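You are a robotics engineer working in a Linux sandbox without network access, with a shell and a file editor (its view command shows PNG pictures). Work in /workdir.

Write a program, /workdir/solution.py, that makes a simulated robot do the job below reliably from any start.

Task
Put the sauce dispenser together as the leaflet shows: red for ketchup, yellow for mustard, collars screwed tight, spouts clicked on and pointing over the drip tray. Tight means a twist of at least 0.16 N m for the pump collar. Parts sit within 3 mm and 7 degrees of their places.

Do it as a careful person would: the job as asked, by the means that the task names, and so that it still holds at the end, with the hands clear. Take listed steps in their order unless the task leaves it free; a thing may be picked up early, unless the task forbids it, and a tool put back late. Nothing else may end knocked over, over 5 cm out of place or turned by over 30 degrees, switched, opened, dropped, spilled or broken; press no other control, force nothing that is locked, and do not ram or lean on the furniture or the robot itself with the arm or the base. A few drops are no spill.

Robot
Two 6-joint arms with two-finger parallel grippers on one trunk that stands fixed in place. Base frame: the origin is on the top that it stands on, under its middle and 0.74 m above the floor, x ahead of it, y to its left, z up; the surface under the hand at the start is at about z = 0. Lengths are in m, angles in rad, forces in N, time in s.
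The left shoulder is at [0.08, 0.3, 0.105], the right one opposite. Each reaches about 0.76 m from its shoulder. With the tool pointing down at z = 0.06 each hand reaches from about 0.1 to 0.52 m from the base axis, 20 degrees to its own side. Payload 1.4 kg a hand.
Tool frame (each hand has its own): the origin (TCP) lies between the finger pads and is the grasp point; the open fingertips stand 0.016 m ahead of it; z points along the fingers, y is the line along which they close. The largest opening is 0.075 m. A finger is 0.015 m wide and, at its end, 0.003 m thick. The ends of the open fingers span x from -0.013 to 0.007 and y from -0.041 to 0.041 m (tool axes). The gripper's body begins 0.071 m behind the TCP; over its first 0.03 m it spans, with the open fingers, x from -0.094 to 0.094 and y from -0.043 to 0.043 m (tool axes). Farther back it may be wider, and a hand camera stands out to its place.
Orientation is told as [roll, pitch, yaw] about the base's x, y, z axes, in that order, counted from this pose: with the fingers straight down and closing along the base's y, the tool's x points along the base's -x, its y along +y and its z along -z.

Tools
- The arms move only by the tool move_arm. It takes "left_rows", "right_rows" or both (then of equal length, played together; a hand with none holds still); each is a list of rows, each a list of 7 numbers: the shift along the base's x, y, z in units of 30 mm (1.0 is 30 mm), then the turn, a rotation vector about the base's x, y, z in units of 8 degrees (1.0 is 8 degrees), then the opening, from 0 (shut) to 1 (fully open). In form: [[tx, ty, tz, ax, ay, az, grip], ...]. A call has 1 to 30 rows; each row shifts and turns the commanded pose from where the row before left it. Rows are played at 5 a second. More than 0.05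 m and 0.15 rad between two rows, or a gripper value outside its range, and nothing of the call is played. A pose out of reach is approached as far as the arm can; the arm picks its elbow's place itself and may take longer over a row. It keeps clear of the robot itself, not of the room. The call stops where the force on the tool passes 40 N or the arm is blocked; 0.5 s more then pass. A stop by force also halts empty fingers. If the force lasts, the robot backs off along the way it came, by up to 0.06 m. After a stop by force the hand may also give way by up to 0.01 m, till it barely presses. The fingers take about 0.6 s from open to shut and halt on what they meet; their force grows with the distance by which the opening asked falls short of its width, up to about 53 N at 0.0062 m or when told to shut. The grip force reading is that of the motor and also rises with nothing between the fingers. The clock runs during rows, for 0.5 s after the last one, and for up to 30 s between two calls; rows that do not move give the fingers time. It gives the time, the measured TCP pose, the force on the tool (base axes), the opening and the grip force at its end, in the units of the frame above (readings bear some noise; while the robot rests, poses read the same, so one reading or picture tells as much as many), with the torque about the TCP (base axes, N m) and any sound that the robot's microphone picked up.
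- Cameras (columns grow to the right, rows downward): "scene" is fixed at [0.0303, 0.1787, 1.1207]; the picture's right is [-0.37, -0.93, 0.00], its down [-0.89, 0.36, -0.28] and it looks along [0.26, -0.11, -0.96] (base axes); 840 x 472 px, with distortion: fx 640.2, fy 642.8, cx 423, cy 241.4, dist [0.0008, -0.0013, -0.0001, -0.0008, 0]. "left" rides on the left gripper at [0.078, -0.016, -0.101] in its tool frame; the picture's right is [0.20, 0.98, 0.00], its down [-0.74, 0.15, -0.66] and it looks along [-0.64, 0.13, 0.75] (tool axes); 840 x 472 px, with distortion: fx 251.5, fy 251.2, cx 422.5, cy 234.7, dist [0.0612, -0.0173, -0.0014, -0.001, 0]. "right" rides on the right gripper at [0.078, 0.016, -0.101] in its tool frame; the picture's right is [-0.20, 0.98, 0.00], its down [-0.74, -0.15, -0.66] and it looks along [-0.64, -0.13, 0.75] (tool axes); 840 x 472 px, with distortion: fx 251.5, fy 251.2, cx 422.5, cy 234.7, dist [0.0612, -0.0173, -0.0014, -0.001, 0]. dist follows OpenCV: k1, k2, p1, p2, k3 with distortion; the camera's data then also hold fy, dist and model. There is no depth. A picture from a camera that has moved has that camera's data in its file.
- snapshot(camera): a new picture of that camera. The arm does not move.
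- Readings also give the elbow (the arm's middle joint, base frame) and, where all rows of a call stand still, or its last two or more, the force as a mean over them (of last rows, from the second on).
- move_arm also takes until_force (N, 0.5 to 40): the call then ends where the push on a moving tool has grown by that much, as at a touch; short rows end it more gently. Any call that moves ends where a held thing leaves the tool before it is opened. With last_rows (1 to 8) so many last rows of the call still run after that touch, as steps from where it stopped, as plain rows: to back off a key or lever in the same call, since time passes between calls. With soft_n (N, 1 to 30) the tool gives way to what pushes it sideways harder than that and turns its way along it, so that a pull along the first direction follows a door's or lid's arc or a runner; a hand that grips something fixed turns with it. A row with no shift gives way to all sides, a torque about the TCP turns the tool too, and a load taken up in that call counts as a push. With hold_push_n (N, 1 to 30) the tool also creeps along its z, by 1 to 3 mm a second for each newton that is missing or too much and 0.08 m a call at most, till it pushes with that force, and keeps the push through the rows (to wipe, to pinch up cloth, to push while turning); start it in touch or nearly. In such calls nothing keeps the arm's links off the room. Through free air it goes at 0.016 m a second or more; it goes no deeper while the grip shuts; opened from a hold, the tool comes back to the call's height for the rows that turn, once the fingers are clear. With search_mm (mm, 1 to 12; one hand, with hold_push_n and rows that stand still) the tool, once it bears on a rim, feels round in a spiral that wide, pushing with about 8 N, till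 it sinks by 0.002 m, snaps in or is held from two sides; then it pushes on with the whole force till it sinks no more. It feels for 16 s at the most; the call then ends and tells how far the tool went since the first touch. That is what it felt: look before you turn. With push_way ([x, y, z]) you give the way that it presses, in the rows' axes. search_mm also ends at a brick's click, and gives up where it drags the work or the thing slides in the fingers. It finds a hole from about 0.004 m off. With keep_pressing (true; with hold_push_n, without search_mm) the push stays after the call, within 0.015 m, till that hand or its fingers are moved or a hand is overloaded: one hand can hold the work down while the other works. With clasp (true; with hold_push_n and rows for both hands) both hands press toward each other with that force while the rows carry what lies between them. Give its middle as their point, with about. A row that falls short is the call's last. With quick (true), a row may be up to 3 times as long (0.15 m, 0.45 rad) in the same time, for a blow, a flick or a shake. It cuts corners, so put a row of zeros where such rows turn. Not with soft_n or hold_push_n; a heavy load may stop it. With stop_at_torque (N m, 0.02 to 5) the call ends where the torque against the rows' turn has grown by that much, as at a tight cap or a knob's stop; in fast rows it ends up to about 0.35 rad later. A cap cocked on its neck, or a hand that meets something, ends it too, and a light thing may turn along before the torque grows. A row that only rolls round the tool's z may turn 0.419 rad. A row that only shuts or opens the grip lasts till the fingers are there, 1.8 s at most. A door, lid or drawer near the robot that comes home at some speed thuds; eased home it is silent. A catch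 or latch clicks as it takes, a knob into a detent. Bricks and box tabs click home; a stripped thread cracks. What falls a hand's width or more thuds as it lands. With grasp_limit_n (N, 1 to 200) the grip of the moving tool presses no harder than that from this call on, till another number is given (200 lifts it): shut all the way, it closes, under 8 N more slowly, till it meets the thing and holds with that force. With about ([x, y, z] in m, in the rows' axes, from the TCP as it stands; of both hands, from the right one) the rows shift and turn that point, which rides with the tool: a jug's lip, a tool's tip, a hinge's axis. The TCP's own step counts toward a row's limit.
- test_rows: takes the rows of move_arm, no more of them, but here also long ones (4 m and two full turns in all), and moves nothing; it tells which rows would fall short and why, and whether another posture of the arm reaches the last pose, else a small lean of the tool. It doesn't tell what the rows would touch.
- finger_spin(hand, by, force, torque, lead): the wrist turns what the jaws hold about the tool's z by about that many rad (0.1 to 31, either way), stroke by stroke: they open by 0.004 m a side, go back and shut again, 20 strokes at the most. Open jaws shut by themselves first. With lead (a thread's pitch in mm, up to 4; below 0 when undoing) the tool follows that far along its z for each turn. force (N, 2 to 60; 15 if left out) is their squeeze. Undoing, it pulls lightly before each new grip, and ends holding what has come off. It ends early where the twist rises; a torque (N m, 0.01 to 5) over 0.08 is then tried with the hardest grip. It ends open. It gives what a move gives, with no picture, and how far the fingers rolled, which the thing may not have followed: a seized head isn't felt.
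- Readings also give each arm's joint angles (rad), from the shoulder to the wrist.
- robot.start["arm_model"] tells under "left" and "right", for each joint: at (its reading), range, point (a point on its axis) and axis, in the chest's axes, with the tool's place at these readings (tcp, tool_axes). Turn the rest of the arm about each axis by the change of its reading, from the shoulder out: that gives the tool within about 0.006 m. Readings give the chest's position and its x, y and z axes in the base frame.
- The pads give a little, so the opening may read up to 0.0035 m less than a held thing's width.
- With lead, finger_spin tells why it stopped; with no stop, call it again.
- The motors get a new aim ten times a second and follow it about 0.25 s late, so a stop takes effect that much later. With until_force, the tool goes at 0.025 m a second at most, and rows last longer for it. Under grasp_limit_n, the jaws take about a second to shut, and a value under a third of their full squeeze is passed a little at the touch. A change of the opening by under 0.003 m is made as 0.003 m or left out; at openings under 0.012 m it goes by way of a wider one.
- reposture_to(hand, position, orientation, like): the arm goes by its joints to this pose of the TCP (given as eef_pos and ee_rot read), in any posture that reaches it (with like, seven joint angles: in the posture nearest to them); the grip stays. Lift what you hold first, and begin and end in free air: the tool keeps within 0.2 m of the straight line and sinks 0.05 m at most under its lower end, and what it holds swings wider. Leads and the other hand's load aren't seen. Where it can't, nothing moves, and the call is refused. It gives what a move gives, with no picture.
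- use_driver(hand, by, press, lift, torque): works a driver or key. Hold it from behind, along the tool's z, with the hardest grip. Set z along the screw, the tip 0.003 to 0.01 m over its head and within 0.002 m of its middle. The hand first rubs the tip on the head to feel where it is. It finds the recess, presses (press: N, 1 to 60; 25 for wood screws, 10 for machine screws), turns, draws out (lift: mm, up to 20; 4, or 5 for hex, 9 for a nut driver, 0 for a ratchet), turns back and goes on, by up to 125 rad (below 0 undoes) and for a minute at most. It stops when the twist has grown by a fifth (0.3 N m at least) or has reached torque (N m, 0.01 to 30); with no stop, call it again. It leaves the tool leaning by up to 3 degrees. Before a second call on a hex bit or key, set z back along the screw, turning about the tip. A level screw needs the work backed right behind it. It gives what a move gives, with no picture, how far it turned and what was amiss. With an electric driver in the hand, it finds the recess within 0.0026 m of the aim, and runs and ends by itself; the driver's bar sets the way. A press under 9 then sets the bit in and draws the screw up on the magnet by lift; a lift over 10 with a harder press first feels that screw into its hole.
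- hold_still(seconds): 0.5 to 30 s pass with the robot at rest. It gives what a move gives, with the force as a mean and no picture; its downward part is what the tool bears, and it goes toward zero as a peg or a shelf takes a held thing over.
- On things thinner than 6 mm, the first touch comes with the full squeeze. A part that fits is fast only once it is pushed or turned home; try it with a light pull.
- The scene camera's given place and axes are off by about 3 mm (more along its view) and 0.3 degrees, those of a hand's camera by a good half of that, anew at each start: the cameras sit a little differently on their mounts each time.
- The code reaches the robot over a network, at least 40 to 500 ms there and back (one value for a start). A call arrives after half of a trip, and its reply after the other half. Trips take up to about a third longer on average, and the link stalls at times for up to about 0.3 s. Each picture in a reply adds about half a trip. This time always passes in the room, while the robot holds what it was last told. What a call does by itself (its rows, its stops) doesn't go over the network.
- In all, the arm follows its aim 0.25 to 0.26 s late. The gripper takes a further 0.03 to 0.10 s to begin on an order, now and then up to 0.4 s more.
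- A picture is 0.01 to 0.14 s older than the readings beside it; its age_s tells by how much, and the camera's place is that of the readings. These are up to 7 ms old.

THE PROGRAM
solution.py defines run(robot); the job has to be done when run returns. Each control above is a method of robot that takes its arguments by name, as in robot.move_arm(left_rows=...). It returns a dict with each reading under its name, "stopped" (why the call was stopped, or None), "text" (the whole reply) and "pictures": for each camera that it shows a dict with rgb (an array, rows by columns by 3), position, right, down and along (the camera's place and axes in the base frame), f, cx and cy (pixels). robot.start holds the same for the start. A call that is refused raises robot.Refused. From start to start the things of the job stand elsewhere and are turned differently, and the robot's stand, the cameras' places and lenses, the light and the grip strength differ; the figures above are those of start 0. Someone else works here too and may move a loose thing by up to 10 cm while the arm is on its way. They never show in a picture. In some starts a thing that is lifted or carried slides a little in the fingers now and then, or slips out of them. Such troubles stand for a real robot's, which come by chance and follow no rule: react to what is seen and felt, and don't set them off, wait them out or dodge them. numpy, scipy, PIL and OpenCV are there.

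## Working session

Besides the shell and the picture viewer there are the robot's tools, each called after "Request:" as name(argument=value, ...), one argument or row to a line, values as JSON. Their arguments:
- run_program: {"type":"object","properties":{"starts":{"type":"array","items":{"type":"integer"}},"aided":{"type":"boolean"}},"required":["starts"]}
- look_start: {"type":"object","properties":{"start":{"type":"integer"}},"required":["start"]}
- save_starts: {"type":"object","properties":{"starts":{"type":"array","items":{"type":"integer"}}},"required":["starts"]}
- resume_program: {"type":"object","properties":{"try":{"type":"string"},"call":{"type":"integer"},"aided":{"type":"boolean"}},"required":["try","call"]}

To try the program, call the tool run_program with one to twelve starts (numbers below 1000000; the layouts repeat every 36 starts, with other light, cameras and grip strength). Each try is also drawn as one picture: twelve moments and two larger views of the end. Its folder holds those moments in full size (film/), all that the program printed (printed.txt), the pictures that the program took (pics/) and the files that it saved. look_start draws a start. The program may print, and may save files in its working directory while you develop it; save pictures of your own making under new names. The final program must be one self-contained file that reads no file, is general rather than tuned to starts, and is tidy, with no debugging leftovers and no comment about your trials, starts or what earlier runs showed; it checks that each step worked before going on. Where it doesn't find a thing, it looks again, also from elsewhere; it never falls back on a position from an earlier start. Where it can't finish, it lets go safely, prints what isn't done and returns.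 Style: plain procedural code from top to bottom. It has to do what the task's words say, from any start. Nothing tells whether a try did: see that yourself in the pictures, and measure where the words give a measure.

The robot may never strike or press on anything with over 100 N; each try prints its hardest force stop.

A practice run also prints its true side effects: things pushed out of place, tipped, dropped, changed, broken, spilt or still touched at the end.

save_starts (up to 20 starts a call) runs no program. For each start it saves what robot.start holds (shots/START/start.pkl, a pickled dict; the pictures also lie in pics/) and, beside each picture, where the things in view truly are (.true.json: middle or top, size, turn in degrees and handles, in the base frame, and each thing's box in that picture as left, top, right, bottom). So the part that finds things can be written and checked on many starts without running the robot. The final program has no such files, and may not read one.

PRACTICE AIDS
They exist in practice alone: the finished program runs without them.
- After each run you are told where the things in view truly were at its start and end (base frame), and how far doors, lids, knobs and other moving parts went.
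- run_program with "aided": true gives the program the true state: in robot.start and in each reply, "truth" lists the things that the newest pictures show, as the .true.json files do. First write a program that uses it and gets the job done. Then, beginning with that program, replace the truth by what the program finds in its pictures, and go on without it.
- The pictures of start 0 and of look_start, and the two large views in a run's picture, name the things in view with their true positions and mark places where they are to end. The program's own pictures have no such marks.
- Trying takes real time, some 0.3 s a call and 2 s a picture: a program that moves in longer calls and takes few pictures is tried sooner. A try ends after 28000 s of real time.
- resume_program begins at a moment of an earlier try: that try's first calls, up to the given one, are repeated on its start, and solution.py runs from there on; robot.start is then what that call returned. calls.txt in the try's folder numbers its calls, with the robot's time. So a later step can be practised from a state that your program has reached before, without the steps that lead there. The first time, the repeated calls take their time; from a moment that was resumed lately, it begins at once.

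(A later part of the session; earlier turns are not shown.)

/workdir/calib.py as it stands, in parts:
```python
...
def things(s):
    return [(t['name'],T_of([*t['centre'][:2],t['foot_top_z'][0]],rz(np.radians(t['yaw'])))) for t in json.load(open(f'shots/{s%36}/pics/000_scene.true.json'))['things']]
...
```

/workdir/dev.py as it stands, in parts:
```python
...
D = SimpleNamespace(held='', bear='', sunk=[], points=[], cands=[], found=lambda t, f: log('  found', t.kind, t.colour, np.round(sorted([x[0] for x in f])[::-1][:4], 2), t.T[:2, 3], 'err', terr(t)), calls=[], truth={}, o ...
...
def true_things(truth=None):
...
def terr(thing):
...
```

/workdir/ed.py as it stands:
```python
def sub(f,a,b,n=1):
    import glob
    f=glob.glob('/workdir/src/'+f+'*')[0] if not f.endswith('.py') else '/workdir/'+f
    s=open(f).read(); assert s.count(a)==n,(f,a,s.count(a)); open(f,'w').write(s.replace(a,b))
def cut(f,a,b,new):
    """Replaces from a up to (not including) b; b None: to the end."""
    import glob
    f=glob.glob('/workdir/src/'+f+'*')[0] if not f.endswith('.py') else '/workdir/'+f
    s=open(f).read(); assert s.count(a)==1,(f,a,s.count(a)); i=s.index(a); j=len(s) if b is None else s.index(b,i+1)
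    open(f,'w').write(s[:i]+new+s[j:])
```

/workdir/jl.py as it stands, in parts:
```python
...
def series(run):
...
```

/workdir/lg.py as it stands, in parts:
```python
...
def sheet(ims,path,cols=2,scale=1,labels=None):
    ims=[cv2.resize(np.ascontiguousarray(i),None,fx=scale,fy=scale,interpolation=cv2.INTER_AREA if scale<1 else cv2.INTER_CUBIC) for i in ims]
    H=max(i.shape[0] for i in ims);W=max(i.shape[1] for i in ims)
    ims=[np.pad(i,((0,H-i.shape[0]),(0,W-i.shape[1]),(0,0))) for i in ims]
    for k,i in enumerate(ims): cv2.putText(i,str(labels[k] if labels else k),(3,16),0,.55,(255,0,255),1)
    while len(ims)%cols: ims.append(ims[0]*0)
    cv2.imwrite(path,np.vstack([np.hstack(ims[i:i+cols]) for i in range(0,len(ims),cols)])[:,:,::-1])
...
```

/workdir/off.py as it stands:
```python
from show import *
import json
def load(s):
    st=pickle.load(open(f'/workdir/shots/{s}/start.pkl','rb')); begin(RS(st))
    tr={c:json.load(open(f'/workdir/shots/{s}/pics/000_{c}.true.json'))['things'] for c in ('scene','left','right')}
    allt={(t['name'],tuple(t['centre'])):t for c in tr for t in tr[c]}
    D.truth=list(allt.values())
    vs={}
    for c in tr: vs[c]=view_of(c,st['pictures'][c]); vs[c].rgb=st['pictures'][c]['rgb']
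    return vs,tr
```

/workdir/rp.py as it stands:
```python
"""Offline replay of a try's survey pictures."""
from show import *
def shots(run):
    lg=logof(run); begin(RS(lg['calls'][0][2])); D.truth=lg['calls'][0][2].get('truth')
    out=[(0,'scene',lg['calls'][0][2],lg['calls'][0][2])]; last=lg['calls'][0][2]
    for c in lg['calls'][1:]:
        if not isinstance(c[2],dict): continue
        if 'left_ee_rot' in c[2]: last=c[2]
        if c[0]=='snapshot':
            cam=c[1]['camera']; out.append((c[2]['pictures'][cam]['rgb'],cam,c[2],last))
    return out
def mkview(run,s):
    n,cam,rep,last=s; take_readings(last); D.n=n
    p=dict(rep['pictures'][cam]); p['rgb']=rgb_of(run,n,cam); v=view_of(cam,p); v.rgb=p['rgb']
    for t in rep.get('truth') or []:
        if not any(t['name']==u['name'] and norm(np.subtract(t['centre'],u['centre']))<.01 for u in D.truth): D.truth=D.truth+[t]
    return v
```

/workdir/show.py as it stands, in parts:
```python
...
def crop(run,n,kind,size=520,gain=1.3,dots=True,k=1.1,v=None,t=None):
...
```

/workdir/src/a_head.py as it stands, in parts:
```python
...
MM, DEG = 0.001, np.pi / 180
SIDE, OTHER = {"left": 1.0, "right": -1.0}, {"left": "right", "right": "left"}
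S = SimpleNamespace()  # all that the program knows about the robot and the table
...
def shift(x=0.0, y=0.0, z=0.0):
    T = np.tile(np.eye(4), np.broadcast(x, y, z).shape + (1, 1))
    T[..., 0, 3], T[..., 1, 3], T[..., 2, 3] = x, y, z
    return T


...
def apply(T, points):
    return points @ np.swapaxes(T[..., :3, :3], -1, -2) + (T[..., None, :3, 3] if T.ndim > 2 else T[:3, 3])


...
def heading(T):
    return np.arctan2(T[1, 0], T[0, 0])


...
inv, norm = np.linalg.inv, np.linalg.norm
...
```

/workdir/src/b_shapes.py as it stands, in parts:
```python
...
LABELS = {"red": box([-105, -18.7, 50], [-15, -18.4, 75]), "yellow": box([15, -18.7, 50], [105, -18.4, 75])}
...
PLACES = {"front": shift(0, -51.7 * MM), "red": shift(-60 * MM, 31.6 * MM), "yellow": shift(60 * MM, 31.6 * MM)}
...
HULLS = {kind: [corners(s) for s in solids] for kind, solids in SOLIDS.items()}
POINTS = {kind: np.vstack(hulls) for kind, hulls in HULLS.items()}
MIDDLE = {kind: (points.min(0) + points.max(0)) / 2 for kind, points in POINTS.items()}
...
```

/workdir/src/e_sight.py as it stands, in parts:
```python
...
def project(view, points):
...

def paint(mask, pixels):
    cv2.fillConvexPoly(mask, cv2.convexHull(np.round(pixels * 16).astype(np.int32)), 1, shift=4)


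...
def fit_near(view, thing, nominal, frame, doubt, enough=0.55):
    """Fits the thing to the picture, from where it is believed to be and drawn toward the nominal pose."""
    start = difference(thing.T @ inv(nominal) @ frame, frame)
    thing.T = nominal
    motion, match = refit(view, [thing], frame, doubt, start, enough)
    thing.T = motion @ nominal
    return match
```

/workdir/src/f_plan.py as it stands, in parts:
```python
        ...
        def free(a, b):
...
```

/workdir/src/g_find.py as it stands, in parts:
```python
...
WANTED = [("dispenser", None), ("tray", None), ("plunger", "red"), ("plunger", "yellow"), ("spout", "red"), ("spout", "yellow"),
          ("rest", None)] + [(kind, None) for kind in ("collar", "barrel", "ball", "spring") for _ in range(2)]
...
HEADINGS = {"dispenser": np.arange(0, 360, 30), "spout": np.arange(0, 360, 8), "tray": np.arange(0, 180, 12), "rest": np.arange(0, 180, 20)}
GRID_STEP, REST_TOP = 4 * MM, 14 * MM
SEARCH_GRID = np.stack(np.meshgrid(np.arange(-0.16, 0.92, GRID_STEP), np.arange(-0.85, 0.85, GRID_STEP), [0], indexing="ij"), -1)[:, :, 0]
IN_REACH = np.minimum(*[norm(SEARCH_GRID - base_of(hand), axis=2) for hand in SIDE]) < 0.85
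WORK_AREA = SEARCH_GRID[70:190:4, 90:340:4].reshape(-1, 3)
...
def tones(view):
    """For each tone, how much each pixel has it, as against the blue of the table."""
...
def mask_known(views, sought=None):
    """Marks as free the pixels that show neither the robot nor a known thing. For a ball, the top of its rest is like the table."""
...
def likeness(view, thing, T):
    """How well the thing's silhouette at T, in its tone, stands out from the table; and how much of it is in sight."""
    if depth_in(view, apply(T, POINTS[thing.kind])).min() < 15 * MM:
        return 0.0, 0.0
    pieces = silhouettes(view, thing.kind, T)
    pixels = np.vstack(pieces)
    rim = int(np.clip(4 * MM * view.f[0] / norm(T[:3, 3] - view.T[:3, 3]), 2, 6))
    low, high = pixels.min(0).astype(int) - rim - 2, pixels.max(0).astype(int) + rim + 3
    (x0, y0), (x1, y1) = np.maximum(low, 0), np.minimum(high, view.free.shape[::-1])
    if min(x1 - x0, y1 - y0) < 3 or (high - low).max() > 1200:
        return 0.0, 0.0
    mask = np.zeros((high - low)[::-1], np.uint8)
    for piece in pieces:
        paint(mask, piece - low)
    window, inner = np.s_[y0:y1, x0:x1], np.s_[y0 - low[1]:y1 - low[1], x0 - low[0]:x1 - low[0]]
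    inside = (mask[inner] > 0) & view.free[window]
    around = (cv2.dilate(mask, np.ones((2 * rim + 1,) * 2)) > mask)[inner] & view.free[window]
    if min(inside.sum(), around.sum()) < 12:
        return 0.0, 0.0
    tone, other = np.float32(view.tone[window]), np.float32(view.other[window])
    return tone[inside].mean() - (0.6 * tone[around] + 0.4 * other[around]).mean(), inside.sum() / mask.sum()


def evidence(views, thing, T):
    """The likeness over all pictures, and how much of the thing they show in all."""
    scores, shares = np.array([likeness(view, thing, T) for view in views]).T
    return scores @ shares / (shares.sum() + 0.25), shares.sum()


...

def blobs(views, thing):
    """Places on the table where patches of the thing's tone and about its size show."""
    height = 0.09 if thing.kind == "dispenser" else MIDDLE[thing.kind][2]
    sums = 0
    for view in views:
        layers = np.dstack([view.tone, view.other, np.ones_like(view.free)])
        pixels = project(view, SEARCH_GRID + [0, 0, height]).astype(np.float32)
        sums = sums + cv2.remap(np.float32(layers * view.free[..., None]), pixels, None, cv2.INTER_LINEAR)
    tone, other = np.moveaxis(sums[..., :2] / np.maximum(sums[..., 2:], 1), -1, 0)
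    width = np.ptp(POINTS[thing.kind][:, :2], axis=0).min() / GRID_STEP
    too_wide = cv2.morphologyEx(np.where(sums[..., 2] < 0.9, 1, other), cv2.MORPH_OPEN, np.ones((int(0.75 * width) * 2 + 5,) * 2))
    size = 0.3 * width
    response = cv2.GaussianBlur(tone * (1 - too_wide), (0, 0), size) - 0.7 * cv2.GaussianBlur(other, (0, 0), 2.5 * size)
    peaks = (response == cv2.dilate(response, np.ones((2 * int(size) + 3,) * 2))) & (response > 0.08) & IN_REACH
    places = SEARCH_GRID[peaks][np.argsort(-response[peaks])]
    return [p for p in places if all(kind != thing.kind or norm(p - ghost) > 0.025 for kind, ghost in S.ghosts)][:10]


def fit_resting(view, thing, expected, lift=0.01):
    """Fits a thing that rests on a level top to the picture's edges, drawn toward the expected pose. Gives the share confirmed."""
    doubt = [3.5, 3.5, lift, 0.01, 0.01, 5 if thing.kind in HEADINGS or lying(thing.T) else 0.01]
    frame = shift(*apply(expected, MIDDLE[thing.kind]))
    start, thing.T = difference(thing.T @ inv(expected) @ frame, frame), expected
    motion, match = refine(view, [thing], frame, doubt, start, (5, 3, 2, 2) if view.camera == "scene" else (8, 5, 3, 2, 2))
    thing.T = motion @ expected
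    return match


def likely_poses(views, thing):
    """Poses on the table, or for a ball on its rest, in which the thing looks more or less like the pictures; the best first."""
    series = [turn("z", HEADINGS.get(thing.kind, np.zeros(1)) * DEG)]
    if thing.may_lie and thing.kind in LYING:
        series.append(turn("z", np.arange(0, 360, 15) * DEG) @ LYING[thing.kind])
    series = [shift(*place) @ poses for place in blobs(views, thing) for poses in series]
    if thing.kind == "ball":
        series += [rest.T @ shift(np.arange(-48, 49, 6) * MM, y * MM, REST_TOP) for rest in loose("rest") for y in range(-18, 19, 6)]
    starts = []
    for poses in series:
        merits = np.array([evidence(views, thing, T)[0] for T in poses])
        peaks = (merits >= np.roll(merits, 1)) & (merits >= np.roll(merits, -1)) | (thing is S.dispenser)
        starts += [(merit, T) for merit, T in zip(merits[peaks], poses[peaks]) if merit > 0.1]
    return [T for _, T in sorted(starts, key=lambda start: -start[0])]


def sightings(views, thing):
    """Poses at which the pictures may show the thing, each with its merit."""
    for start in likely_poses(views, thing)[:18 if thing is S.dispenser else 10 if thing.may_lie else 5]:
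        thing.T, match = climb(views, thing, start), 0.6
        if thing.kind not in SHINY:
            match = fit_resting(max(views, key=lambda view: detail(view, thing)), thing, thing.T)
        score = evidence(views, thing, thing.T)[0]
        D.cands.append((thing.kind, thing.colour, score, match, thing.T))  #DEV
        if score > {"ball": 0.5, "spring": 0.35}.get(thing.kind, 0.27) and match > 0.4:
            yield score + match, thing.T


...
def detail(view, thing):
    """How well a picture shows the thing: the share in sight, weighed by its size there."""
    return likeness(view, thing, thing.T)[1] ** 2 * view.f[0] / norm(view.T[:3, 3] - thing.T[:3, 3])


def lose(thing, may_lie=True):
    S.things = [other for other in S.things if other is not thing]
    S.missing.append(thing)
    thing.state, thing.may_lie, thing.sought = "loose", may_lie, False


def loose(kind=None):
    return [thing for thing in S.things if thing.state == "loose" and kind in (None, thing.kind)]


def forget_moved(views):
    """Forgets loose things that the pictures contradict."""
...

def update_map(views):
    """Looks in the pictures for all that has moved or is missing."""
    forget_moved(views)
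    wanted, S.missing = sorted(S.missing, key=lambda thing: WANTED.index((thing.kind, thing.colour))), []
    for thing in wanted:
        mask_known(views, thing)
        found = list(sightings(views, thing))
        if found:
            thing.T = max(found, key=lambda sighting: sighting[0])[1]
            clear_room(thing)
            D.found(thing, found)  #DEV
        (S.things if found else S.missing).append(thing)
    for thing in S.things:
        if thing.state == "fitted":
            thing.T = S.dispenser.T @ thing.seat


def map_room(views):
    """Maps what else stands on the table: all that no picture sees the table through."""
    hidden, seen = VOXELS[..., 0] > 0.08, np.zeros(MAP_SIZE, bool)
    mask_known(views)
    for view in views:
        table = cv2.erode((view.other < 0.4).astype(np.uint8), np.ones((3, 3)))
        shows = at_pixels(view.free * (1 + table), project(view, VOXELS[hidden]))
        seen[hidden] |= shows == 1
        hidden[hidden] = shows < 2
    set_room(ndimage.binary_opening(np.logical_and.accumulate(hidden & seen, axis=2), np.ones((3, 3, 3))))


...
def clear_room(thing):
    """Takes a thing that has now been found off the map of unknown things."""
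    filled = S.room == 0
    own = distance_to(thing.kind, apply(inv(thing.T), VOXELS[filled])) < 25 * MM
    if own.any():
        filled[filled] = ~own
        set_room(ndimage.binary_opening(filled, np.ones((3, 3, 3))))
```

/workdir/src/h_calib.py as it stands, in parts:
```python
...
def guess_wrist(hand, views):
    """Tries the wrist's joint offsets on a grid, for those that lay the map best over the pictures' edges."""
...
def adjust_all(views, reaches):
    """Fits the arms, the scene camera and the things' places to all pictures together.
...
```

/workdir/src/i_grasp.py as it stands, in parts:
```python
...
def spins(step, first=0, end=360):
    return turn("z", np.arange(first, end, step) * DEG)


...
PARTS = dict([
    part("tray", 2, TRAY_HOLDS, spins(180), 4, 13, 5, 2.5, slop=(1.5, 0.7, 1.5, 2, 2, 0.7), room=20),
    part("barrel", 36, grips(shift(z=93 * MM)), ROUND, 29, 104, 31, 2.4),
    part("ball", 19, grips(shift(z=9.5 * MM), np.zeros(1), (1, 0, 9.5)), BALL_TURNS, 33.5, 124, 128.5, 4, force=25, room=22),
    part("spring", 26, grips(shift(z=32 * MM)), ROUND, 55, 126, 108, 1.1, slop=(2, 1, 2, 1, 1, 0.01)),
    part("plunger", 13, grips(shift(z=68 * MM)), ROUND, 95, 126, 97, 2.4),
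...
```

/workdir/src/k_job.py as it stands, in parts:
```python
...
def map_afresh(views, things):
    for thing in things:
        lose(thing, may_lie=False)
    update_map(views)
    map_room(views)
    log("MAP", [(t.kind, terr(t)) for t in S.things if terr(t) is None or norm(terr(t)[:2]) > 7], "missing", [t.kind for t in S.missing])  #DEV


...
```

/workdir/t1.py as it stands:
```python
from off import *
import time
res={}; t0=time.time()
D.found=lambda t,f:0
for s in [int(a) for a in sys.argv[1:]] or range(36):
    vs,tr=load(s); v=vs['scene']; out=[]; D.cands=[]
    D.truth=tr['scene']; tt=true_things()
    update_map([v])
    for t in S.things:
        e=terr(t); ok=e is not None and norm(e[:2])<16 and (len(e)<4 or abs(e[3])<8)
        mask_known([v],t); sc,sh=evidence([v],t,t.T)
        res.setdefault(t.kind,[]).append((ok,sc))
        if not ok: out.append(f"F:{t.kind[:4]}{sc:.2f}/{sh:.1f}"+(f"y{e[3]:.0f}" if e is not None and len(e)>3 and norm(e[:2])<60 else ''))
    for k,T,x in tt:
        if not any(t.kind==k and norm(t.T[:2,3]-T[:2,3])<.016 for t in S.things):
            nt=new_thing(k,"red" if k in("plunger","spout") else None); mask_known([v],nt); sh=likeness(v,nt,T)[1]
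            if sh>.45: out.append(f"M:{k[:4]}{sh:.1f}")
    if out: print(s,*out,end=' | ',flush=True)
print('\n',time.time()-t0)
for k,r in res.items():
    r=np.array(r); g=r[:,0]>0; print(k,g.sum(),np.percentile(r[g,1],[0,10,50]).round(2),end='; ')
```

```bash
cd /workdir; cp -r src old/src_024; cat > e.py <<'E'
from ed import *
cut('g','def blobs(views, thing):','def fit_resting','''def from_above(views, layers_of, height):
    """The layers of all pictures, laid on the search grid at that height and averaged; and last, where any picture shows it."""
    sums = 0
    for view in views:
        layers = np.dstack([*layers_of(view), np.ones_like(view.free)])
        pixels = project(view, SEARCH_GRID + [0, 0, height]).astype(np.float32)
        sums = sums + cv2.remap(np.float32(layers * view.free[..., None]), pixels, None, cv2.INTER_LINEAR)
    return np.moveaxis(sums / np.maximum(sums[..., -1:], 1), -1, 0)


def peaks_of(response, size):
    peaks = (response == cv2.dilate(response, np.ones((2 * int(size) + 3,) * 2))) & (response > 0.08) & IN_REACH
    return SEARCH_GRID[peaks][np.argsort(-response[peaks])]


def blobs(views, thing):
    """Places on the table where patches of the thing's tone and about its size show."""
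    height = 0.09 if thing.kind == "dispenser" else MIDDLE[thing.kind][2]
    tone, other, seen = from_above(views, lambda view: (view.tone, view.other), height)
    width = np.ptp(POINTS[thing.kind][:, :2], axis=0).min() / GRID_STEP
    too_wide = cv2.morphologyEx(np.where(seen < 0.9, 1, other), cv2.MORPH_OPEN, np.ones((int(0.75 * width) * 2 + 5,) * 2))
    size = 0.3 * width
    places = peaks_of(cv2.GaussianBlur(tone * (1 - too_wide), (0, 0), size) - 0.7 * cv2.GaussianBlur(other, (0, 0), 2.5 * size), size)
    return [p for p in places if all(kind != thing.kind or norm(p - ghost) > 0.025 for kind, ghost in S.ghosts)][:10]


def necks(views):
    """Places where a dark hole in a light top shows, at the height of the dispenser's necks."""
    dark, light, seen = from_above(views, lambda view: (tones(view)["dark"], tones(view)["light"]), PARTS["barrel"].entry)
    around = cv2.GaussianBlur(light, (0, 0), 7) / (cv2.GaussianBlur(seen - dark, (0, 0), 7) + 0.1)
    return peaks_of(cv2.GaussianBlur(dark, (0, 0), 2.5) * around, 5)[:4]


''')
sub('g','''    starts = []
    for poses in series:''','''    if thing is S.dispenser:
        series += [shift(*neck) @ spins(10) @ inv(PLACES[place]) for neck in necks(views) for place in LABELS]
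    starts = []
    for poses in series:''')
sub('g'," | (thing is S.dispenser)\n"," | (thing is S.dispenser and len(poses) < 20)\n")
E
python3 e.py; cat > t.py <<'E'
from off import *
import time
t0=time.time()
for s in range(36):
    vs,tr=load(s); v=vs['scene']; D.truth=tr['scene']; d=S.dispenser
    Tt=[T for k,T,t in true_things() if k=='dispenser']
    if not Tt: print(s,'none'); continue
    Tt=Tt[0]; mask_known([v],d); ns=necks([v])
    dist=[min(norm(n-(Tt@PLACES[p])[:3,3]) for p in LABELS)/MM for n in ns]
    f=list(sightings([v],d)); 
    if f: d.T=max(f,key=lambda x:x[0])[1]
    print(s,np.round(dist).astype(int),np.round(likeness(v,d,Tt),2),np.round(sorted([x[0] for x in f])[::-1][:3],2),terr(d) if f else None,flush=True)
print(time.time()-t0)
E
python3 t.py
```

```text
0 [707 688 705   3] [0.79 0.98] [1.52 1.51 1.51] [-3.8 -0.4 -0.   0.4]
1 [756 758 837 784] [0.5 1. ] [1.6  0.77] [-5.4 -3.8 -0.   0.1]
2 [ 724  818 1004  765] [0.58 0.39] [1.46 0.92 0.89] [ 4.9  3.4 -0.   0.7]
3 [  1 287 339 140] [0.37 0.38] [0.83 0.78] [ 153.5 -267.3    0.    87.6]
4 [691 644 656 691] [0.79 1.  ] [1.5 1.5 0.9] [-2.3 -0.3 -0.  -0.1]
5 [725 177 164 336] [0.61 1.  ] [1.4  1.4  0.76] [-4.1 -0.4 -0.   0.5]
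6 [  5   6 225 802] [0.76 1.  ] [1.61 1.61 1.61] [-4.1  1.8 -0.  -0.3]
7 [327 409 437 420] [0.76 0.32] [0.79 0.72] [ -61.1   50.8    0.  -138. ]
8 [639 634 625 626] [0.84 1.  ] [1.54 1.53 0.87] [-2.7  2.3 -0.   0.3]
9 [697 686 665 183] [0.63 1.  ] [1.51 1.12 0.91] [ 2.5 -1.4  0.  -0.3]
10 [816 819 263 811] [0.74 1.  ] [1.53 1.53] [-0.6  1.2  0.  -0.6]
11 [689 737   5   2] [0.76 1.  ] [1.46 1.46 1.45] [-2.4  0.3 -0.  -0.1]
12 [406   5 712   1] [0.78 0.94] [1.57 1.57 1.57] [ 2.6  0.4 -0.   0.4]
13 [716 859 716 231] [0.81 0.45] [] None
14 [720 651 663 681] [0.65 1.  ] [1.36 0.79] [-2.8 -2.2 -0.   0.2]
15 [641 668   5 338] [0.89 0.66] [1.5  1.5  1.49] [-1.3 -5.  -0.  -0.6]
16 [701 701 685 706] [0.64 1.  ] [1.39 1.38] [-3.9  2.3  0.  -0.1]
17 [736 724 741 704] [0.63 1.  ] [1.46 1.46 1.  ] [-2.   7.6 -0.  -0.1]
18 [212   7  12 378] [0.61 0.99] [1.53 1.53 1.52] [-6.3  3.1 -0.   0.3]
19 [764 693 705 702] [0.71 1.  ] [1.49 1.49 1.49] [-7.4 -0.4 -0.  -0.7]
20 [205   4   7 383] [0.73 0.94] [1.47 1.46 1.46] [-0.4  1.4  0.  -0.7]
21 [  4   2 213 189] [0.8 1. ] [1.44 1.44 1.44] [-1.1  0.9  0.   0.4]
22 [860 378 797 942] [0.47 1.  ] [1.6  1.6  0.88] [ 6.9  3.7 -0.   0.4]
23 [793 745 729 396] [0.78 1.  ] [1.49 1.49 1.48] [-0.3 -1.4 -0.   0.3]
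24 [667 816 693 666] [0.46 0.75] [1.44 1.44 1.43] [ 1.4 -5.5 -0.  -0.2]
25 [720 704 733   2] [0.78 0.99] [1.47 1.47 1.47] [ 2.6  1.4 -0.  -0. ]
26 [755   3 854 824] [0.82 0.79] [1.6  1.59 1.59] [-3.5  0.8 -0.   0.7]
27 [797 768 791 761] [0.48 1.  ] [1.52 1.52 0.9 ] [8.7 2.6 0.  0. ]
28 [845 864 802 654] [0.59 1.  ] [1.42 1.42 1.42] [ 3.9 -2.6 -0.  -0.6]
29 [  7 651 669 840] [0.6 1. ] [1.53 1.53 1.53] [ 2.5 -5.1 -0.  -0.1]
30 [ 13 731  10 759] [0.58 1.  ] [1.44 1.44 1.03] [ 1.  -9.4 -0.  -0.2]
31 [899 834 323   1] [0.7 1. ] [1.49 1.48 1.48] [ 1.1  2.  -0.   0.2]
32 [773   5   5 748] [0.73 1.  ] [1.33 1.31 1.26] [-4.3  0.1 -0.  -0.8]
33 [696 724 709 772] [0.62 1.  ] [1.13] [-0.4 -5.2  0.   2.9]
34 [ 831 1045  783  969] [0.54 0.55] [1.46 1.46 1.01] [-1.6  8.  -0.  -0.5]
35 [712   0   5 162] [0.78 0.97] [1.46 1.46 1.46] [-0.4  0.7 -0.  -0.4]
51.200260400772095
```

```bash
cd /workdir; cat > e.py <<'E'
from ed import *
cut('g','    around = cv2.GaussianBlur(light, (0, 0), 7)','\n\ndef fit_resting','''    filled = cv2.morphologyEx(cv2.blur(light + 0.4 * (1 - seen), (3, 3)), cv2.MORPH_CLOSE, np.ones((13, 13)))
    return peaks_of(cv2.GaussianBlur(dark * filled, (0, 0), 3) - 0.5 * cv2.GaussianBlur(dark, (0, 0), 9), 5)[:4]
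''')
E
python3 e.py; cat > t3.py <<'E'
from off import *
for s in range(36):
    vs,tr=load(s); v=vs['scene']; D.truth=tr['scene']; d=S.dispenser
    Tt=[T for k,T,t in true_things() if k=='dispenser'][0]; mask_known([v],d); ns=necks([v])
    dist=[min(norm(n-(Tt@PLACES[p])[:3,3]) for p in LABELS)/MM for n in ns]
    print(s,np.round(dist).astype(int),end='; ')
E
python3 t3.py; cat > t.py <<'E'
from rp import *
for run in ['024_start3','024_start7','024_start13','024_start2']:
    sh=shots(run); vs=[mkview(run,s) for s in sh[:3]]; d=S.dispenser
    Tt=[T for k,T,t in true_things() if k=='dispenser'][0]
    mask_known(vs,d); D.cands=[]
    f=list(sightings(vs,d))
    if f: d.T=max(f,key=lambda x:x[0])[1]
    print('\n',run,np.round(evidence(vs,d,Tt),2),np.round(sorted([x[0] for x in f])[::-1][:5],2),terr(d) if f else None,flush=True)
E
python3 t.py
```

```text
0 [207 690   3 400]; 1 [840   7 299   6]; 2 [ 210 1004  393 1071]; 3 [  1 141 125 312]; 4 [196 189 384 155]; 5 [170 161 134 335]; 6 [  2 225   6 323]; 7 [327 248 351 118]; 8 [249   3   3 465]; 9 [183 285 392   3]; 10 [261 223   2 825]; 11 [  5 316   2 510]; 12 [207 351 110 187]; 13 [231 415   2 724]; 14 [224 198 389 641]; 15 [  5 334 506 195]; 16 [198 188 235 364]; 17 [229 552 201 386]; 18 [209 221 159 374]; 19 [775 197 184 357]; 20 [206 198 379 339]; 21 [207 189   3 200]; 22 [300  11 949 340]; 23 [247 301 894   3]; 24 [257 432   5 579]; 25 [207 227 212 378]; 26 [264 408   3 965]; 27 [794 138 129 344]; 28 [162 114 799 306]; 29 [  7 396 312 519]; 30 [  9 409  10 375]; 31 [  1 308 345 910]; 32 [  2 358   3 332]; 33 [199 171 221   2]; 34 [ 827  171  340 1072]; 35 [162 196 343 193]; 
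 024_start3 [0.3  1.13] [1.12 0.82] [-1.9  0.   0.   0.9]

 024_start7 [0.54 0.93] [1.3  1.3  1.24 1.07 0.96] [ 4.3  3.6 -0.   0.1]

 024_start13 [0.72 2.14] [1.58 1.57 1.57] [ 0.2  0.5 -0.   0.1]

 024_start2 [0.46 1.29] [1.61 1.6  1.6  0.99 0.92] [ 3.9  3.1  0.  -0. ]
```

```bash
cd /workdir; cat > e.py <<'E'
from ed import *
sub('g','''        if score > {"ball": 0.5, "spring": 0.35}.get(thing.kind, 0.27) and match > 0.4:
''','''        least_score, least_match = {"ball": (0.5, 0), "spring": (0.35, 0), "dispenser": (0.2, 0.55)}.get(thing.kind, (0.27, 0.4))
        if score > least_score and match > least_match:
''')
E
python3 e.py; cat > t.py <<'E'
from rp import *
ims=[];lab=[]
for run in ['024_start3','024_start7','024_start11']:
    sh=shots(run); vs=[mkview(run,s) for s in sh[:3]]
    D.found=lambda t,f:0; D.cands=[]
    update_map(vs); print(run,'missing',[(t.kind,t.colour) for t in S.missing])
    for t in S.missing:
        if t.kind!='plunger': continue
        mask_known(vs,t)
        for k,T,x in true_things():
            if k=='plunger' and not any(u.kind==k and norm(u.T[:2,3]-T[:2,3])<.02 for u in S.things):
                t.T=T; print('  ',t.colour,T[:2,3],[np.round(likeness(v,t,T),2) for v in vs],'blobs',[round(norm(b-T[:3,3])/MM) for b in blobs(vs,t)])
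                ims.append(crop(run,0,'plunger',300,1.0,False,2,vs[1],t)); lab.append(run)
        print('   ',[(round(c[2],2),round(c[3],2),c[4][:2,3]) for c in D.cands if c[:2]==('plunger',t.colour)])
sheet(ims,'v/a.png',6,1,lab)
E
python3 t.py; grep "found plunger" runs/024_start{7,11}/dbg.txt
```

```text
024_start3 missing [('tray', None), ('plunger', 'red'), ('plunger', 'yellow'), ('collar', None), ('barrel', None)]
   red [ 0.583 -0.019] [array([0.39, 0.66]), array([0.4 , 0.66]), array([0.4 , 0.66])] blobs []
   red [0.781 0.179] [array([0., 0.]), array([0., 0.]), array([0., 0.])] blobs []
    []
   yellow [ 0.583 -0.019] [array([-0.28,  0.66]), array([-0.28,  0.66]), array([-0.27,  0.66])] blobs []
   yellow [0.781 0.179] [array([0., 0.]), array([0., 0.]), array([0., 0.])] blobs []
    [(np.float64(0.18), np.float64(0.38), array([ 0.336, -0.314]))]
024_start7 missing [('spout', 'yellow'), ('ball', None)]
024_start11 missing []
runs/024_start7/dbg.txt:[14 19s]   found plunger red [1.35] [0.556 0.08 ] err [2.1 3.6 0. ]
runs/024_start7/dbg.txt:[14 19s]   found plunger yellow [1.17 1.04] [0.57  0.196] err [10.7  4.9 -0. ]
runs/024_start7/dbg.txt:[36 59s]   found plunger yellow [1.35] [0.561 0.195] err [2.4 3.9 0. ]
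runs/024_start7/dbg.txt:[137 275s]   found plunger red [1.37] [0.553 0.076] err [-0.9  0.1  0. ]
runs/024_start11/dbg.txt:[14 20s]   found plunger red [1.5] [0.377 0.004] err [-2.7 -0.2 -0. ]
runs/024_start11/dbg.txt:[14 20s]   found plunger yellow [1.26] [0.543 0.242] err [-3.5 -0.3 -0. ]
runs/024_start11/dbg.txt:[36 58s]   found plunger red [1.59] [0.379 0.004] err [-1.3  0.3 -0. ]
runs/024_start11/dbg.txt:[139 280s]   found plunger yellow [1.32] [0.546 0.242] err [-0.5  0.2 -0. ]
```

```bash
cd /workdir; cat >> rp.py <<'E'
def stages(run):
    """Pictures of the first and second calibration (by the log's call numbers)."""
    ns=[int(l.split()[0][1:]) for l in open(f'runs/{run}/dbg.txt') if '] calibration' in l]
    sh=shots(run)
    return sh[:3],[s for s in sh[3:] if s[0]<=ns[0]],[s for s in sh[3:] if len(ns)>1 and ns[0]<s[0]<=ns[1]]
def cal(run,views,shs):
    for hand in SIDE:
        views+=[mkview(run,s) for s in shs if s[1]==hand]
        S.calibration[hand]=guess_wrist(hand,[v for v in views if v.camera==hand])
    m=adjust_all(views,(10,7,5,3,2,2)); print('cal',np.round(m,2))
def offline(run,upto=2):
    a,b,c=stages(run); D.found=lambda t,f:0
    views=[mkview(run,s) for s in a]; map_afresh(views,[])
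    cal(run,views,b); map_afresh(views,loose())
    if upto>1 and c: cal(run,views,c); map_afresh(views,loose('ball')+loose('spring'))
    return views
E
cat > t.py <<'E'
from rp import *
ims=[];lab=[]
for run in ['024_start3','024_start7','024_start11']:
    vs=offline(run,1)
    for t in S.missing:
        mask_known(vs,t)
        for k,T,x in true_things():
            if k==t.kind and not any(u.kind==k and norm(u.T[:2,3]-T[:2,3])<.02 for u in S.things):
                t.T=T; print('  ',k,t.colour,T[:2,3],' '.join(str(np.round(likeness(v,t,T),2)) for v in vs),'blobs',[round(norm(b-T[:3,3])/MM) for b in blobs(vs,t)])
                for v in vs[2:]:
                    if likeness(v,t,T)[1]>0: ims.append(crop(run,0,k,200,1.0,False,2,v,t)); lab.append(run[4:]+' %d'%v.n)
        print('   ',[(round(c[2],2),round(c[3],2),c[4][:2,3]) for c in D.cands[-60:] if c[:2]==(t.kind,t.colour)][-5:])
sheet(ims,'v/a.png',8,1,lab)
E
python3 t.py | sed -E 's/array//g; s/np.float64//g; s/ +/ /g'
```

```text
[14 20s] MAP [('barrel', ([-59.5, -26. , -0.5]))] missing ['tray', 'plunger', 'plunger', 'collar', 'barrel']
cal [0.82 0.79 0.69 0.71 0.7 0. 0.81 0.84]
[31 48s] MAP [] missing ['dispenser', 'plunger', 'collar']
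 dispenser None [0.468 0.114] [0.35 0.38] [0.35 0.38] [0.34 0.38] [0.2 0.75] [0.15 1. ] [0. 0.] [0.25 0.29] [0.24 0.93] blobs [58, 284]
 [((0.16), (0.28), ([ 0.258, -0.161])), ((0.15), (0.32), ([0.558, 0.071])), ((0.23), (0.18), ([0.565, 0.319])), ((0.11), (0.23), ([ 0.025, -0.71 ])), ((0.11), (0.16), ([0.55 , 0.334]))]
 plunger red [ 0.583 -0.019] [0.27 1. ] [0.27 1. ] [0.27 1. ] [-0.29 1. ] [-0.35 1. ] [0. 0.] [0.47 1. ] [0.48 1. ] blobs []
 []
 collar None [0.719 0.394] [0. 0.] [0. 0.] [0. 0.] [0.62 0.29] [0.62 0.24] [0. 0.] [0.68 0.89] [0.55 1. ] blobs [5, 499, 908]
 [((0.74), (0.82), ([ 0.171, -0.108]))]
[14 19s] MAP [('plunger', ([10.7, 4.9, -0. ])), ('spout', ([ 9.1, 3.1, -0. , -0.5])), ('rest', ([553.8, 509.4, -0. , -36. ])), ('collar', ([10.2, 4.7, -0. ])), ('barrel', ([ 40.4, -11.5, -0.5]))] missing ['spout', 'ball']
cal [0.71 0.71 0.75 0.72 0.82 0.77 0. 0.64 0.64]
[34 54s] MAP [('tray', ([ 5.1, -5.8, 1.3, -0.6]))] missing ['plunger']
 plunger red [0.554 0.076] [0.43 1. ] [0.42 1. ] [0.42 1. ] [0. 0.] [0.34 1. ] [0.42 1. ] [0. 0.] [0.67 0.94] [0.5 0.89] blobs [82]
 [((0.2), (0.35), ([0.454, 0.48 ]))]
[14 20s] MAP [] missing []
cal [0.84 0.86 0.86 0.94 0.91 0.85 0. 0.79 0.86]
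[34 53s] MAP [] missing ['plunger']
 plunger yellow [0.547 0.242] [0.34 0.69] [0.56 1. ] [0.56 1. ] [0. 0.] [0.41 0.51] [0.39 0.48] [0. 0.] [0.59 0.32] [0.31 1. ] blobs [15, 76]
 [((0.25), (0.33), ([ 0.362, -0.167]))]
```

```bash
cd /workdir; cat > e.py <<'E'
from ed import *
sub('g',"lambda view: (view.tone, view.other), height)","lambda view: (view.tone, view.tone if thing.colour else view.other), height)")
sub('g','''    return [p for p in places if all(kind != thing.kind or norm(p - ghost) > 0.025 for kind, ghost in S.ghosts)][:10]
''','''    return [place for place in places if not ruled_out(thing, place)][:10]
''')
sub('g','''def blobs(views, thing):''','''def ruled_out(thing, place):
    """Whether a close look has shown that no such thing is there."""
    return any(kind == thing.kind and norm((place - ghost)[:2]) < 0.025 for kind, ghost in S.ghosts)


def blobs(views, thing):''')
sub('g','''    if thing is S.dispenser:
        series +=''','''    if not thing.may_lie:
        series.append(thing.T[None])
    if thing is S.dispenser:
        series +=''')
sub('g','''    inside = (mask[inner] > 0) & view.free[window]
''','''    if thing.kind == "dispenser":  # its sides may mirror the table, so its top counts for more
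        paint(mask, project(view, apply(T, DISPENSER_TOP)) - low, 4)
    inside = mask[inner] * view.free[window]
''')
sub('g','''    around = (cv2.dilate(mask, np.ones((2 * rim + 1,) * 2)) > mask)[inner] & view.free[window]
''','''    around = ((cv2.dilate(mask, np.ones((2 * rim + 1,) * 2)) > 0) & (mask == 0))[inner] & view.free[window]
''')
sub('g','''    return tone[inside].mean() - (0.6''','''    return np.average(tone, weights=inside) - (0.6''')
sub('e','''def paint(mask, pixels):
    cv2.fillConvexPoly(mask, cv2.convexHull(np.round(pixels * 16).astype(np.int32)), 1, shift=4)''','''def paint(mask, pixels, value=1):
    cv2.fillConvexPoly(mask, cv2.convexHull(np.round(pixels * 16).astype(np.int32)), value, shift=4)''')
sub('g','''GRID_STEP, REST_TOP = 4 * MM, 14 * MM
''','''GRID_STEP, REST_TOP = 4 * MM, 14 * MM
DISPENSER_TOP = HULLS["dispenser"][0][HULLS["dispenser"][0][:, 2] > 89 * MM]
''')
cut('g','def update_map(views):','def map_room','''def look_for(views, thing):
    """Puts a missing thing on the map if the pictures show it."""
    mask_known(views, thing)
    before, found = thing.T, list(sightings(views, thing))
    thing.T = max(found, key=lambda sighting: sighting[0])[1] if found else before
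    if found:
        S.missing = [other for other in S.missing if other is not thing]
        S.things.append(thing)
        clear_room(thing)
        D.found(thing, found)  #DEV


def largest_first(things):
    return sorted(things, key=lambda thing: WANTED.index((thing.kind, thing.colour)))


def update_map(views):
    """Looks in the pictures for all that has moved or is missing."""
    forget_moved(views)
    for thing in largest_first(S.missing):
        look_for(views, thing)
    for thing in S.things:
        if thing.state == "fitted":
            thing.T = S.dispenser.T @ thing.seat


''')
sub('k','''    for thing in things:
        lose(thing, may_lie=False)
    update_map(views)
''','''    """Looks again for the given things, now that the cameras' places are better known, and for all that is missing."""
    for thing in largest_first(things):
        lose(thing, may_lie=False)
        look_for(views, thing)
    update_map(views)
''')
E
python3 e.py; cat > t.py <<'E'
from rp import *
ims=[];lab=[]
for run in sys.argv[1:]:
    print(run); vs=offline(run,1)
    for t in S.missing:
        mask_known(vs,t)
        for k,T,x in true_things():
            if k==t.kind and not any(u.kind==k and norm(u.T[:2,3]-T[:2,3])<.02 for u in S.things):
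                t.T=T; print('  ',k,t.colour,T[:2,3],' '.join(str(np.round(likeness(v,t,T),2)) for v in vs),'blobs',[round(norm(b-T[:3,3])/MM) for b in blobs(vs,t)])
                for v in vs[2:]:
                    if likeness(v,t,T)[1]>0: ims.append(crop(run,0,k,200,1.0,True,2,v,t)); lab.append(run[4:]+' %d'%v.n)
        D.cands=[]; list(sightings(vs,t)); print('   ',[(round(c[2],2),round(c[3],2),c[4][:2,3]) for c in D.cands][:5])
if ims: sheet(ims,'v/a.png',8,1,lab)
E
(python3 t.py 024_start3 024_start7 024_start11 > o1.txt &  python3 t1.py > o2.txt; wait); cat o1.txt o2.txt | sed -E 's/array//g; s/np.float64//g; s/ +/ /g'
```

```text
024_start3
[14 20s] MAP [('barrel', ([-59.6, -26.1, -0.5]))] missing ['tray', 'plunger', 'collar', 'barrel']
cal [0.83 0.8 0.72 0.71 0.7 0. 0.84 0.86]
[31 48s] MAP [] missing ['collar']
 collar None [0.719 0.394] [0. 0.] [0. 0.] [0. 0.] [0.63 0.29] [0.62 0.23] [0. 0.] [0.67 0.91] [0.56 1. ] blobs [8, 307, 911, 501]
 [((0.56), (0.73), ([0.719, 0.395])), ((0.56), (0.75), ([0.719, 0.396]))]
024_start7
[14 19s] MAP [('plunger', ([10.7, 4.9, -0. ])), ('spout', ([ 9.1, 3.1, -0. , -0.5])), ('rest', ([553.8, 509.4, -0. , -36. ])), ('collar', ([10.2, 4.7, -0. ])), ('barrel', ([ 40.4, -11.5, -0.5]))] missing ['spout', 'ball']
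cal [0.71 0.71 0.75 0.72 0.82 0.77 0. 0.64 0.64]
[34 54s] MAP [] missing []
024_start11
[14 20s] MAP [] missing []
cal [0.84 0.86 0.86 0.94 0.91 0.85 0. 0.79 0.86]
[34 53s] MAP [] missing []
0 F:tray0.37/0.3 F:spou0.52/0.6y-14 F:spou0.45/0.6y15 | 1 F:rest0.41/0.8 M:spri1.0 | 2 F:rest0.69/1.0 | 3 F:spou0.55/0.7y27 | 4 M:ball1.0 | 5 F:tray0.35/0.4 F:rest0.46/0.3y9 | 6 F:tray0.38/0.7 F:coll0.47/0.7 M:spri1.0 | 7 F:tray0.30/0.7 F:rest0.26/0.2 F:coll0.40/0.8 F:barr0.40/0.5 F:barr0.36/1.0 | 8 F:plun0.31/1.0 M:spri1.0 | 10 M:plun0.7 | 11 M:plun0.6 | 12 F:tray0.44/0.8 F:spri0.36/0.3 | 15 F:spri0.53/0.8 | 17 F:rest0.48/0.4y9 | 18 M:spri1.0 | 19 F:ball0.52/0.7 | 20 M:tray0.6 M:ball0.7 M:ball0.7 | 21 F:rest0.49/0.7y0 | 22 F:rest0.35/1.0 M:spri1.0 | 23 F:spou0.40/0.4y67 F:rest0.39/0.9 F:coll0.42/0.3 F:ball0.53/1.0 M:spri1.0 | 25 F:plun0.32/1.0 F:spri0.36/0.6 M:plun0.7 | 26 F:spou0.34/0.8y55 M:disp0.8 | 27 M:barr1.0 M:spri1.0 | 29 F:rest0.33/1.0 F:barr0.33/0.4 | 30 F:rest0.34/0.9 | 32 M:ball0.9 | 35 M:ball0.5 | 
 115.04279637336731
dispenser 34 [0.42 0.6 0.68]; tray 25 [0.46 0.51 0.64]; plunger 53 [0.29 0.39 0.47]; spout 48 [0.35 0.4 0.47]; rest 26 [0.51 0.61 0.68]; collar 51 [0.27 0.52 0.62]; barrel 51 [0.34 0.41 0.54]; ball 61 [0.52 0.58 0.64]; spring 54 [0.38 0.4 0.51]; 
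```

```bash
cd /workdir; cat > t3.py <<'E'
from off import *
for s in [26,13,33]:
    vs,tr=load(s); v=vs['scene']; D.truth=tr['scene']; d=S.dispenser
    Tt=[T for k,T,t in true_things() if k=='dispenser'][0]; mask_known([v],d); ns=necks([v])
    print(s,Tt[:2,3],heading(Tt)/DEG,[round(min(norm(n-(Tt@PLACES[p])[:3,3]) for p in LABELS)/MM) for n in ns], [round(norm(b-Tt[:3,3])/MM) for b in blobs([v],d)], evidence([v],d,Tt))
    print([(round(evidence([v],d,T)[0],2),round(norm(T[:3,3]-Tt[:3,3])/MM),round(heading(T)/DEG)) for T in likely_poses([v],d)[:18]])
    D.cands=[]; list(sightings([v],d)); print([(round(c[2],2),round(c[3],2),round(norm(c[4][:3,3]-Tt[:3,3])/MM),round(heading(c[4])/DEG)) for c in D.cands])
E
python3 t3.py | sed -E 's/np.float64//g; s/[()]//g'
```

```text
26 [0.305 0.136] 18.0 [264, 408, 3, 965] [471, 612, 21, 365, 297, 378, 732, 416] 0.6351804051645714, 0.80149375656436
[0.63, 20, 0, 0.49, 21, -150, 0.47, 21, 0, 0.42, 21, 180, 0.39, 21, -30, 0.37, 21, 30, 0.37, 35, 170, 0.36, 21, -120, 0.35, 471, -90, 0.31, 21, 60, 0.3, 21, 150, 0.29, 13, 130, 0.26, 471, 90, 0.26, 612, -90, 0.26, 732, 0, 0.25, 21, 90, 0.24, 21, 120, 0.24, 612, 180]
[0.66, 0.38, 23, 5, 0.6, 0.38, 27, -160, 0.67, 0.35, 23, 7, 0.6, 0.37, 26, -161, 0.66, 0.37, 22, 4, 0.72, 0.52, 7, 20, 0.59, 0.37, 27, -160, 0.62, 0.38, 26, -161, 0.35, 0.26, 470, -90, 0.59, 0.39, 16, 30, 0.61, 0.36, 26, -161, 0.33, 0.27, 28, 130, 0.29, 0.21, 476, 91, 0.33, 0.21, 589, -90, 0.36, 0.17, 799, 0, 0.33, 0.24, 41, 80, 0.36, 0.4, 44, 109, 0.27, 0.15, 592, 170]
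13 [0.368 0.162] 102.0 [231, 415, 2, 724] [543, 542, 722, 57, 319, 411, 313, 700, 326] 0.5762309023950061, 0.48457483382993355
[0.52, 1, 100, 0.49, 47, 60, 0.44, 57, -90, 0.42, 57, -60, 0.4, 6, -140, 0.38, 57, -120, 0.38, 62, -80, 0.38, 114, 110, 0.36, 57, -30, 0.35, 57, 150, 0.31, 57, -150, 0.31, 57, 30, 0.31, 57, 120, 0.3, 57, 180, 0.3, 57, 0, 0.3, 129, 80, 0.3, 722, -120, 0.3, 734, -120]
[0.59, 0.9, 1, 102, 0.52, 0.31, 49, 57, 0.5, 0.3, 31, -100, 0.46, 0.33, 50, -76, 0.49, 0.35, 25, -104, 0.49, 0.32, 24, -106, 0.43, 0.62, 63, -78, 0.54, 0.31, 44, 96, 0.4, 0.25, 76, -19, 0.42, 0.32, 41, 126, 0.46, 0.32, 15, -130, 0.52, 0.36, 47, 57, 0.54, 0.36, 43, 100, 0.42, 0.27, 36, -157, 0.49, 0.31, 63, 35, 0.58, 0.86, 2, 101, 0.3, 0.2, 717, -124, 0.3, 0.15, 742, -120]
33 [0.232 0.063] -45.0 [199, 171, 221, 2] [16, 770, 832, 306, 473, 299, 312] 0.5174583911895752, 1.0
[0.44, 7, -50, 0.38, 309, 20, 0.33, 16, 30, 0.32, 306, 0, 0.32, 57, 130, 0.32, 770, -120, 0.32, 832, 90, 0.32, 62, -100, 0.31, 310, -160, 0.31, 306, 30, 0.31, 832, 60, 0.3, 832, -150, 0.28, 306, -30, 0.28, 16, 180, 0.27, 832, 180, 0.27, 770, 30, 0.27, 16, -60, 0.27, 16, -120]
[0.56, 0.85, 2, -45, 0.55, 0.36, 398, 35, 0.41, 0.26, 16, 43, 0.52, 0.3, 384, 26, 0.39, 0.48, 73, 134, 0.4, 0.2, 773, -135, 0.35, 0.22, 832, 79, 0.34, 0.28, 56, -101, 0.57, 0.44, 375, -139, 0.55, 0.32, 395, 35, 0.36, 0.14, 801, 64, 0.43, 0.19, 851, -142, 0.46, 0.32, 336, -39, 0.32, 0.27, 10, 179, 0.43, 0.18, 856, -144, 0.37, 0.09, 717, 49, 0.43, 0.49, 11, -54, 0.3, 0.29, 16, -124]
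```

```bash
cd /workdir; cat > e.py <<'E'
from ed import *
sub('g','''    for start in likely_poses(views, thing)[:18 if thing is S.dispenser else 10 if thing.may_lie else 5]:
''','''    for rank, start in enumerate(likely_poses(views, thing)[:14 if thing is S.dispenser else 10 if thing.may_lie else 5]):
''')
sub('g','''            match = fit_resting(max(views, key=lambda view: detail(view, thing)), thing, thing.T)
''','''            view = max(views, key=lambda view: detail(view, thing))
            match = fit_resting(view, thing, thing.T)
            if thing is S.dispenser and rank < 5 and match < 0.7:
                match = fit_near(view, thing, thing.T, thing.T, [8, 8, 0.01, 0.01, 0.01, 5], 0.7)
''')
E
python3 e.py; cat > t3.py <<'E'
from off import *
import time
t0=time.time(); log=lambda *a:0
import off,show
for m in (off,): m.log=log
for s in range(int(sys.argv[1]),36,2):
    vs,tr=load(s); v=vs['scene']; D.truth=tr['scene']; d=S.dispenser
    mask_known([v],d); f=list(sightings([v],d)); 
    if f: d.T=max(f,key=lambda x:x[0])[1]
    oth=[x[0] for x in f if norm(x[1]-d.T)>.1]
    print('R',s,round(max([x[0] for x in f]+[0]),2),round(max(oth+[0]),2),terr(d)[[0,1,3]] if f else None,flush=True)
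print('R',time.time()-t0)
E
(python3 t3.py 0 > o1.txt & python3 t3.py 1 > o2.txt; wait); cat o1.txt o2.txt | grep ^R | sed -E 's/ +/ /g' | tr '\n' ';'
```

```text
R 0 1.6 0 [-3.9 -0.4 0.4];R 2 1.48 0.94 [ 3.7 3.4 -0.3];R 4 1.53 1.07 [-2.3 -0.3 -0.1];R 6 1.62 1.23 [-4.1 1.8 -0.3];R 8 1.56 1.3 [-2.6 2.3 0.3];R 10 1.56 1.34 [-0.7 1.2 -0.6];R 12 1.59 0 [2.6 0.4 0.4];R 14 1.39 0 [-2.8 -2.2 0.2];R 16 1.39 1.26 [-3.9 2.3 -0.1];R 18 1.54 1.18 [-6.4 3.1 0.3];R 20 1.49 0 [-0.4 1.4 -0.7];R 22 1.62 1.32 [6.9 3.7 0.4];R 24 1.47 1.22 [ 1.4 -5.4 -0.1];R 26 1.62 1.27 [-3.5 0.9 0.6];R 28 1.45 0 [ 3.9 -2.6 -0.6];R 30 1.43 1.21 [ 1. -9.5 -0.2];R 32 1.55 1.13 [-4.4 0.7 -0.5];R 34 1.48 1.18 [-1.5 7.9 -0.4];R 52.16802501678467;R 1 1.64 1.35 [-5.1 -3.8 0. ];R 3 1.2 0.9 [-1.5 0.1 0.6];R 5 1.42 0 [-4.1 -0.4 0.5];R 7 0 0 None;R 9 1.56 1.28 [ 2.3 -1.3 -0.3];R 11 1.46 1.31 [-2.4 0.3 -0.1];R 13 1.49 1.05 [ 0.5 0.6 -0.3];R 15 1.52 1.24 [-1.1 -4.8 -0.5];R 17 1.48 0 [-2. 7.6 -0.1];R 19 1.51 1.22 [-7.4 -0.4 -0.7];R 21 1.47 1.21 [-1.1 0.9 0.4];R 23 1.52 1.24 [-0.2 -1.4 0.3];R 25 1.49 1.19 [2.6 1.3 0. ];R 27 1.55 0 [8.7 2.6 0. ];R 29 1.56 1.34 [ 2.5 -5.2 -0.1];R 31 1.58 1.09 [1.1 2. 0.2];R 33 1.41 1.16 [ 0.9 -1.5 -0. ];R 35 1.48 0 [-0.3 0.7 -0.4];R 50.576324462890625;
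```

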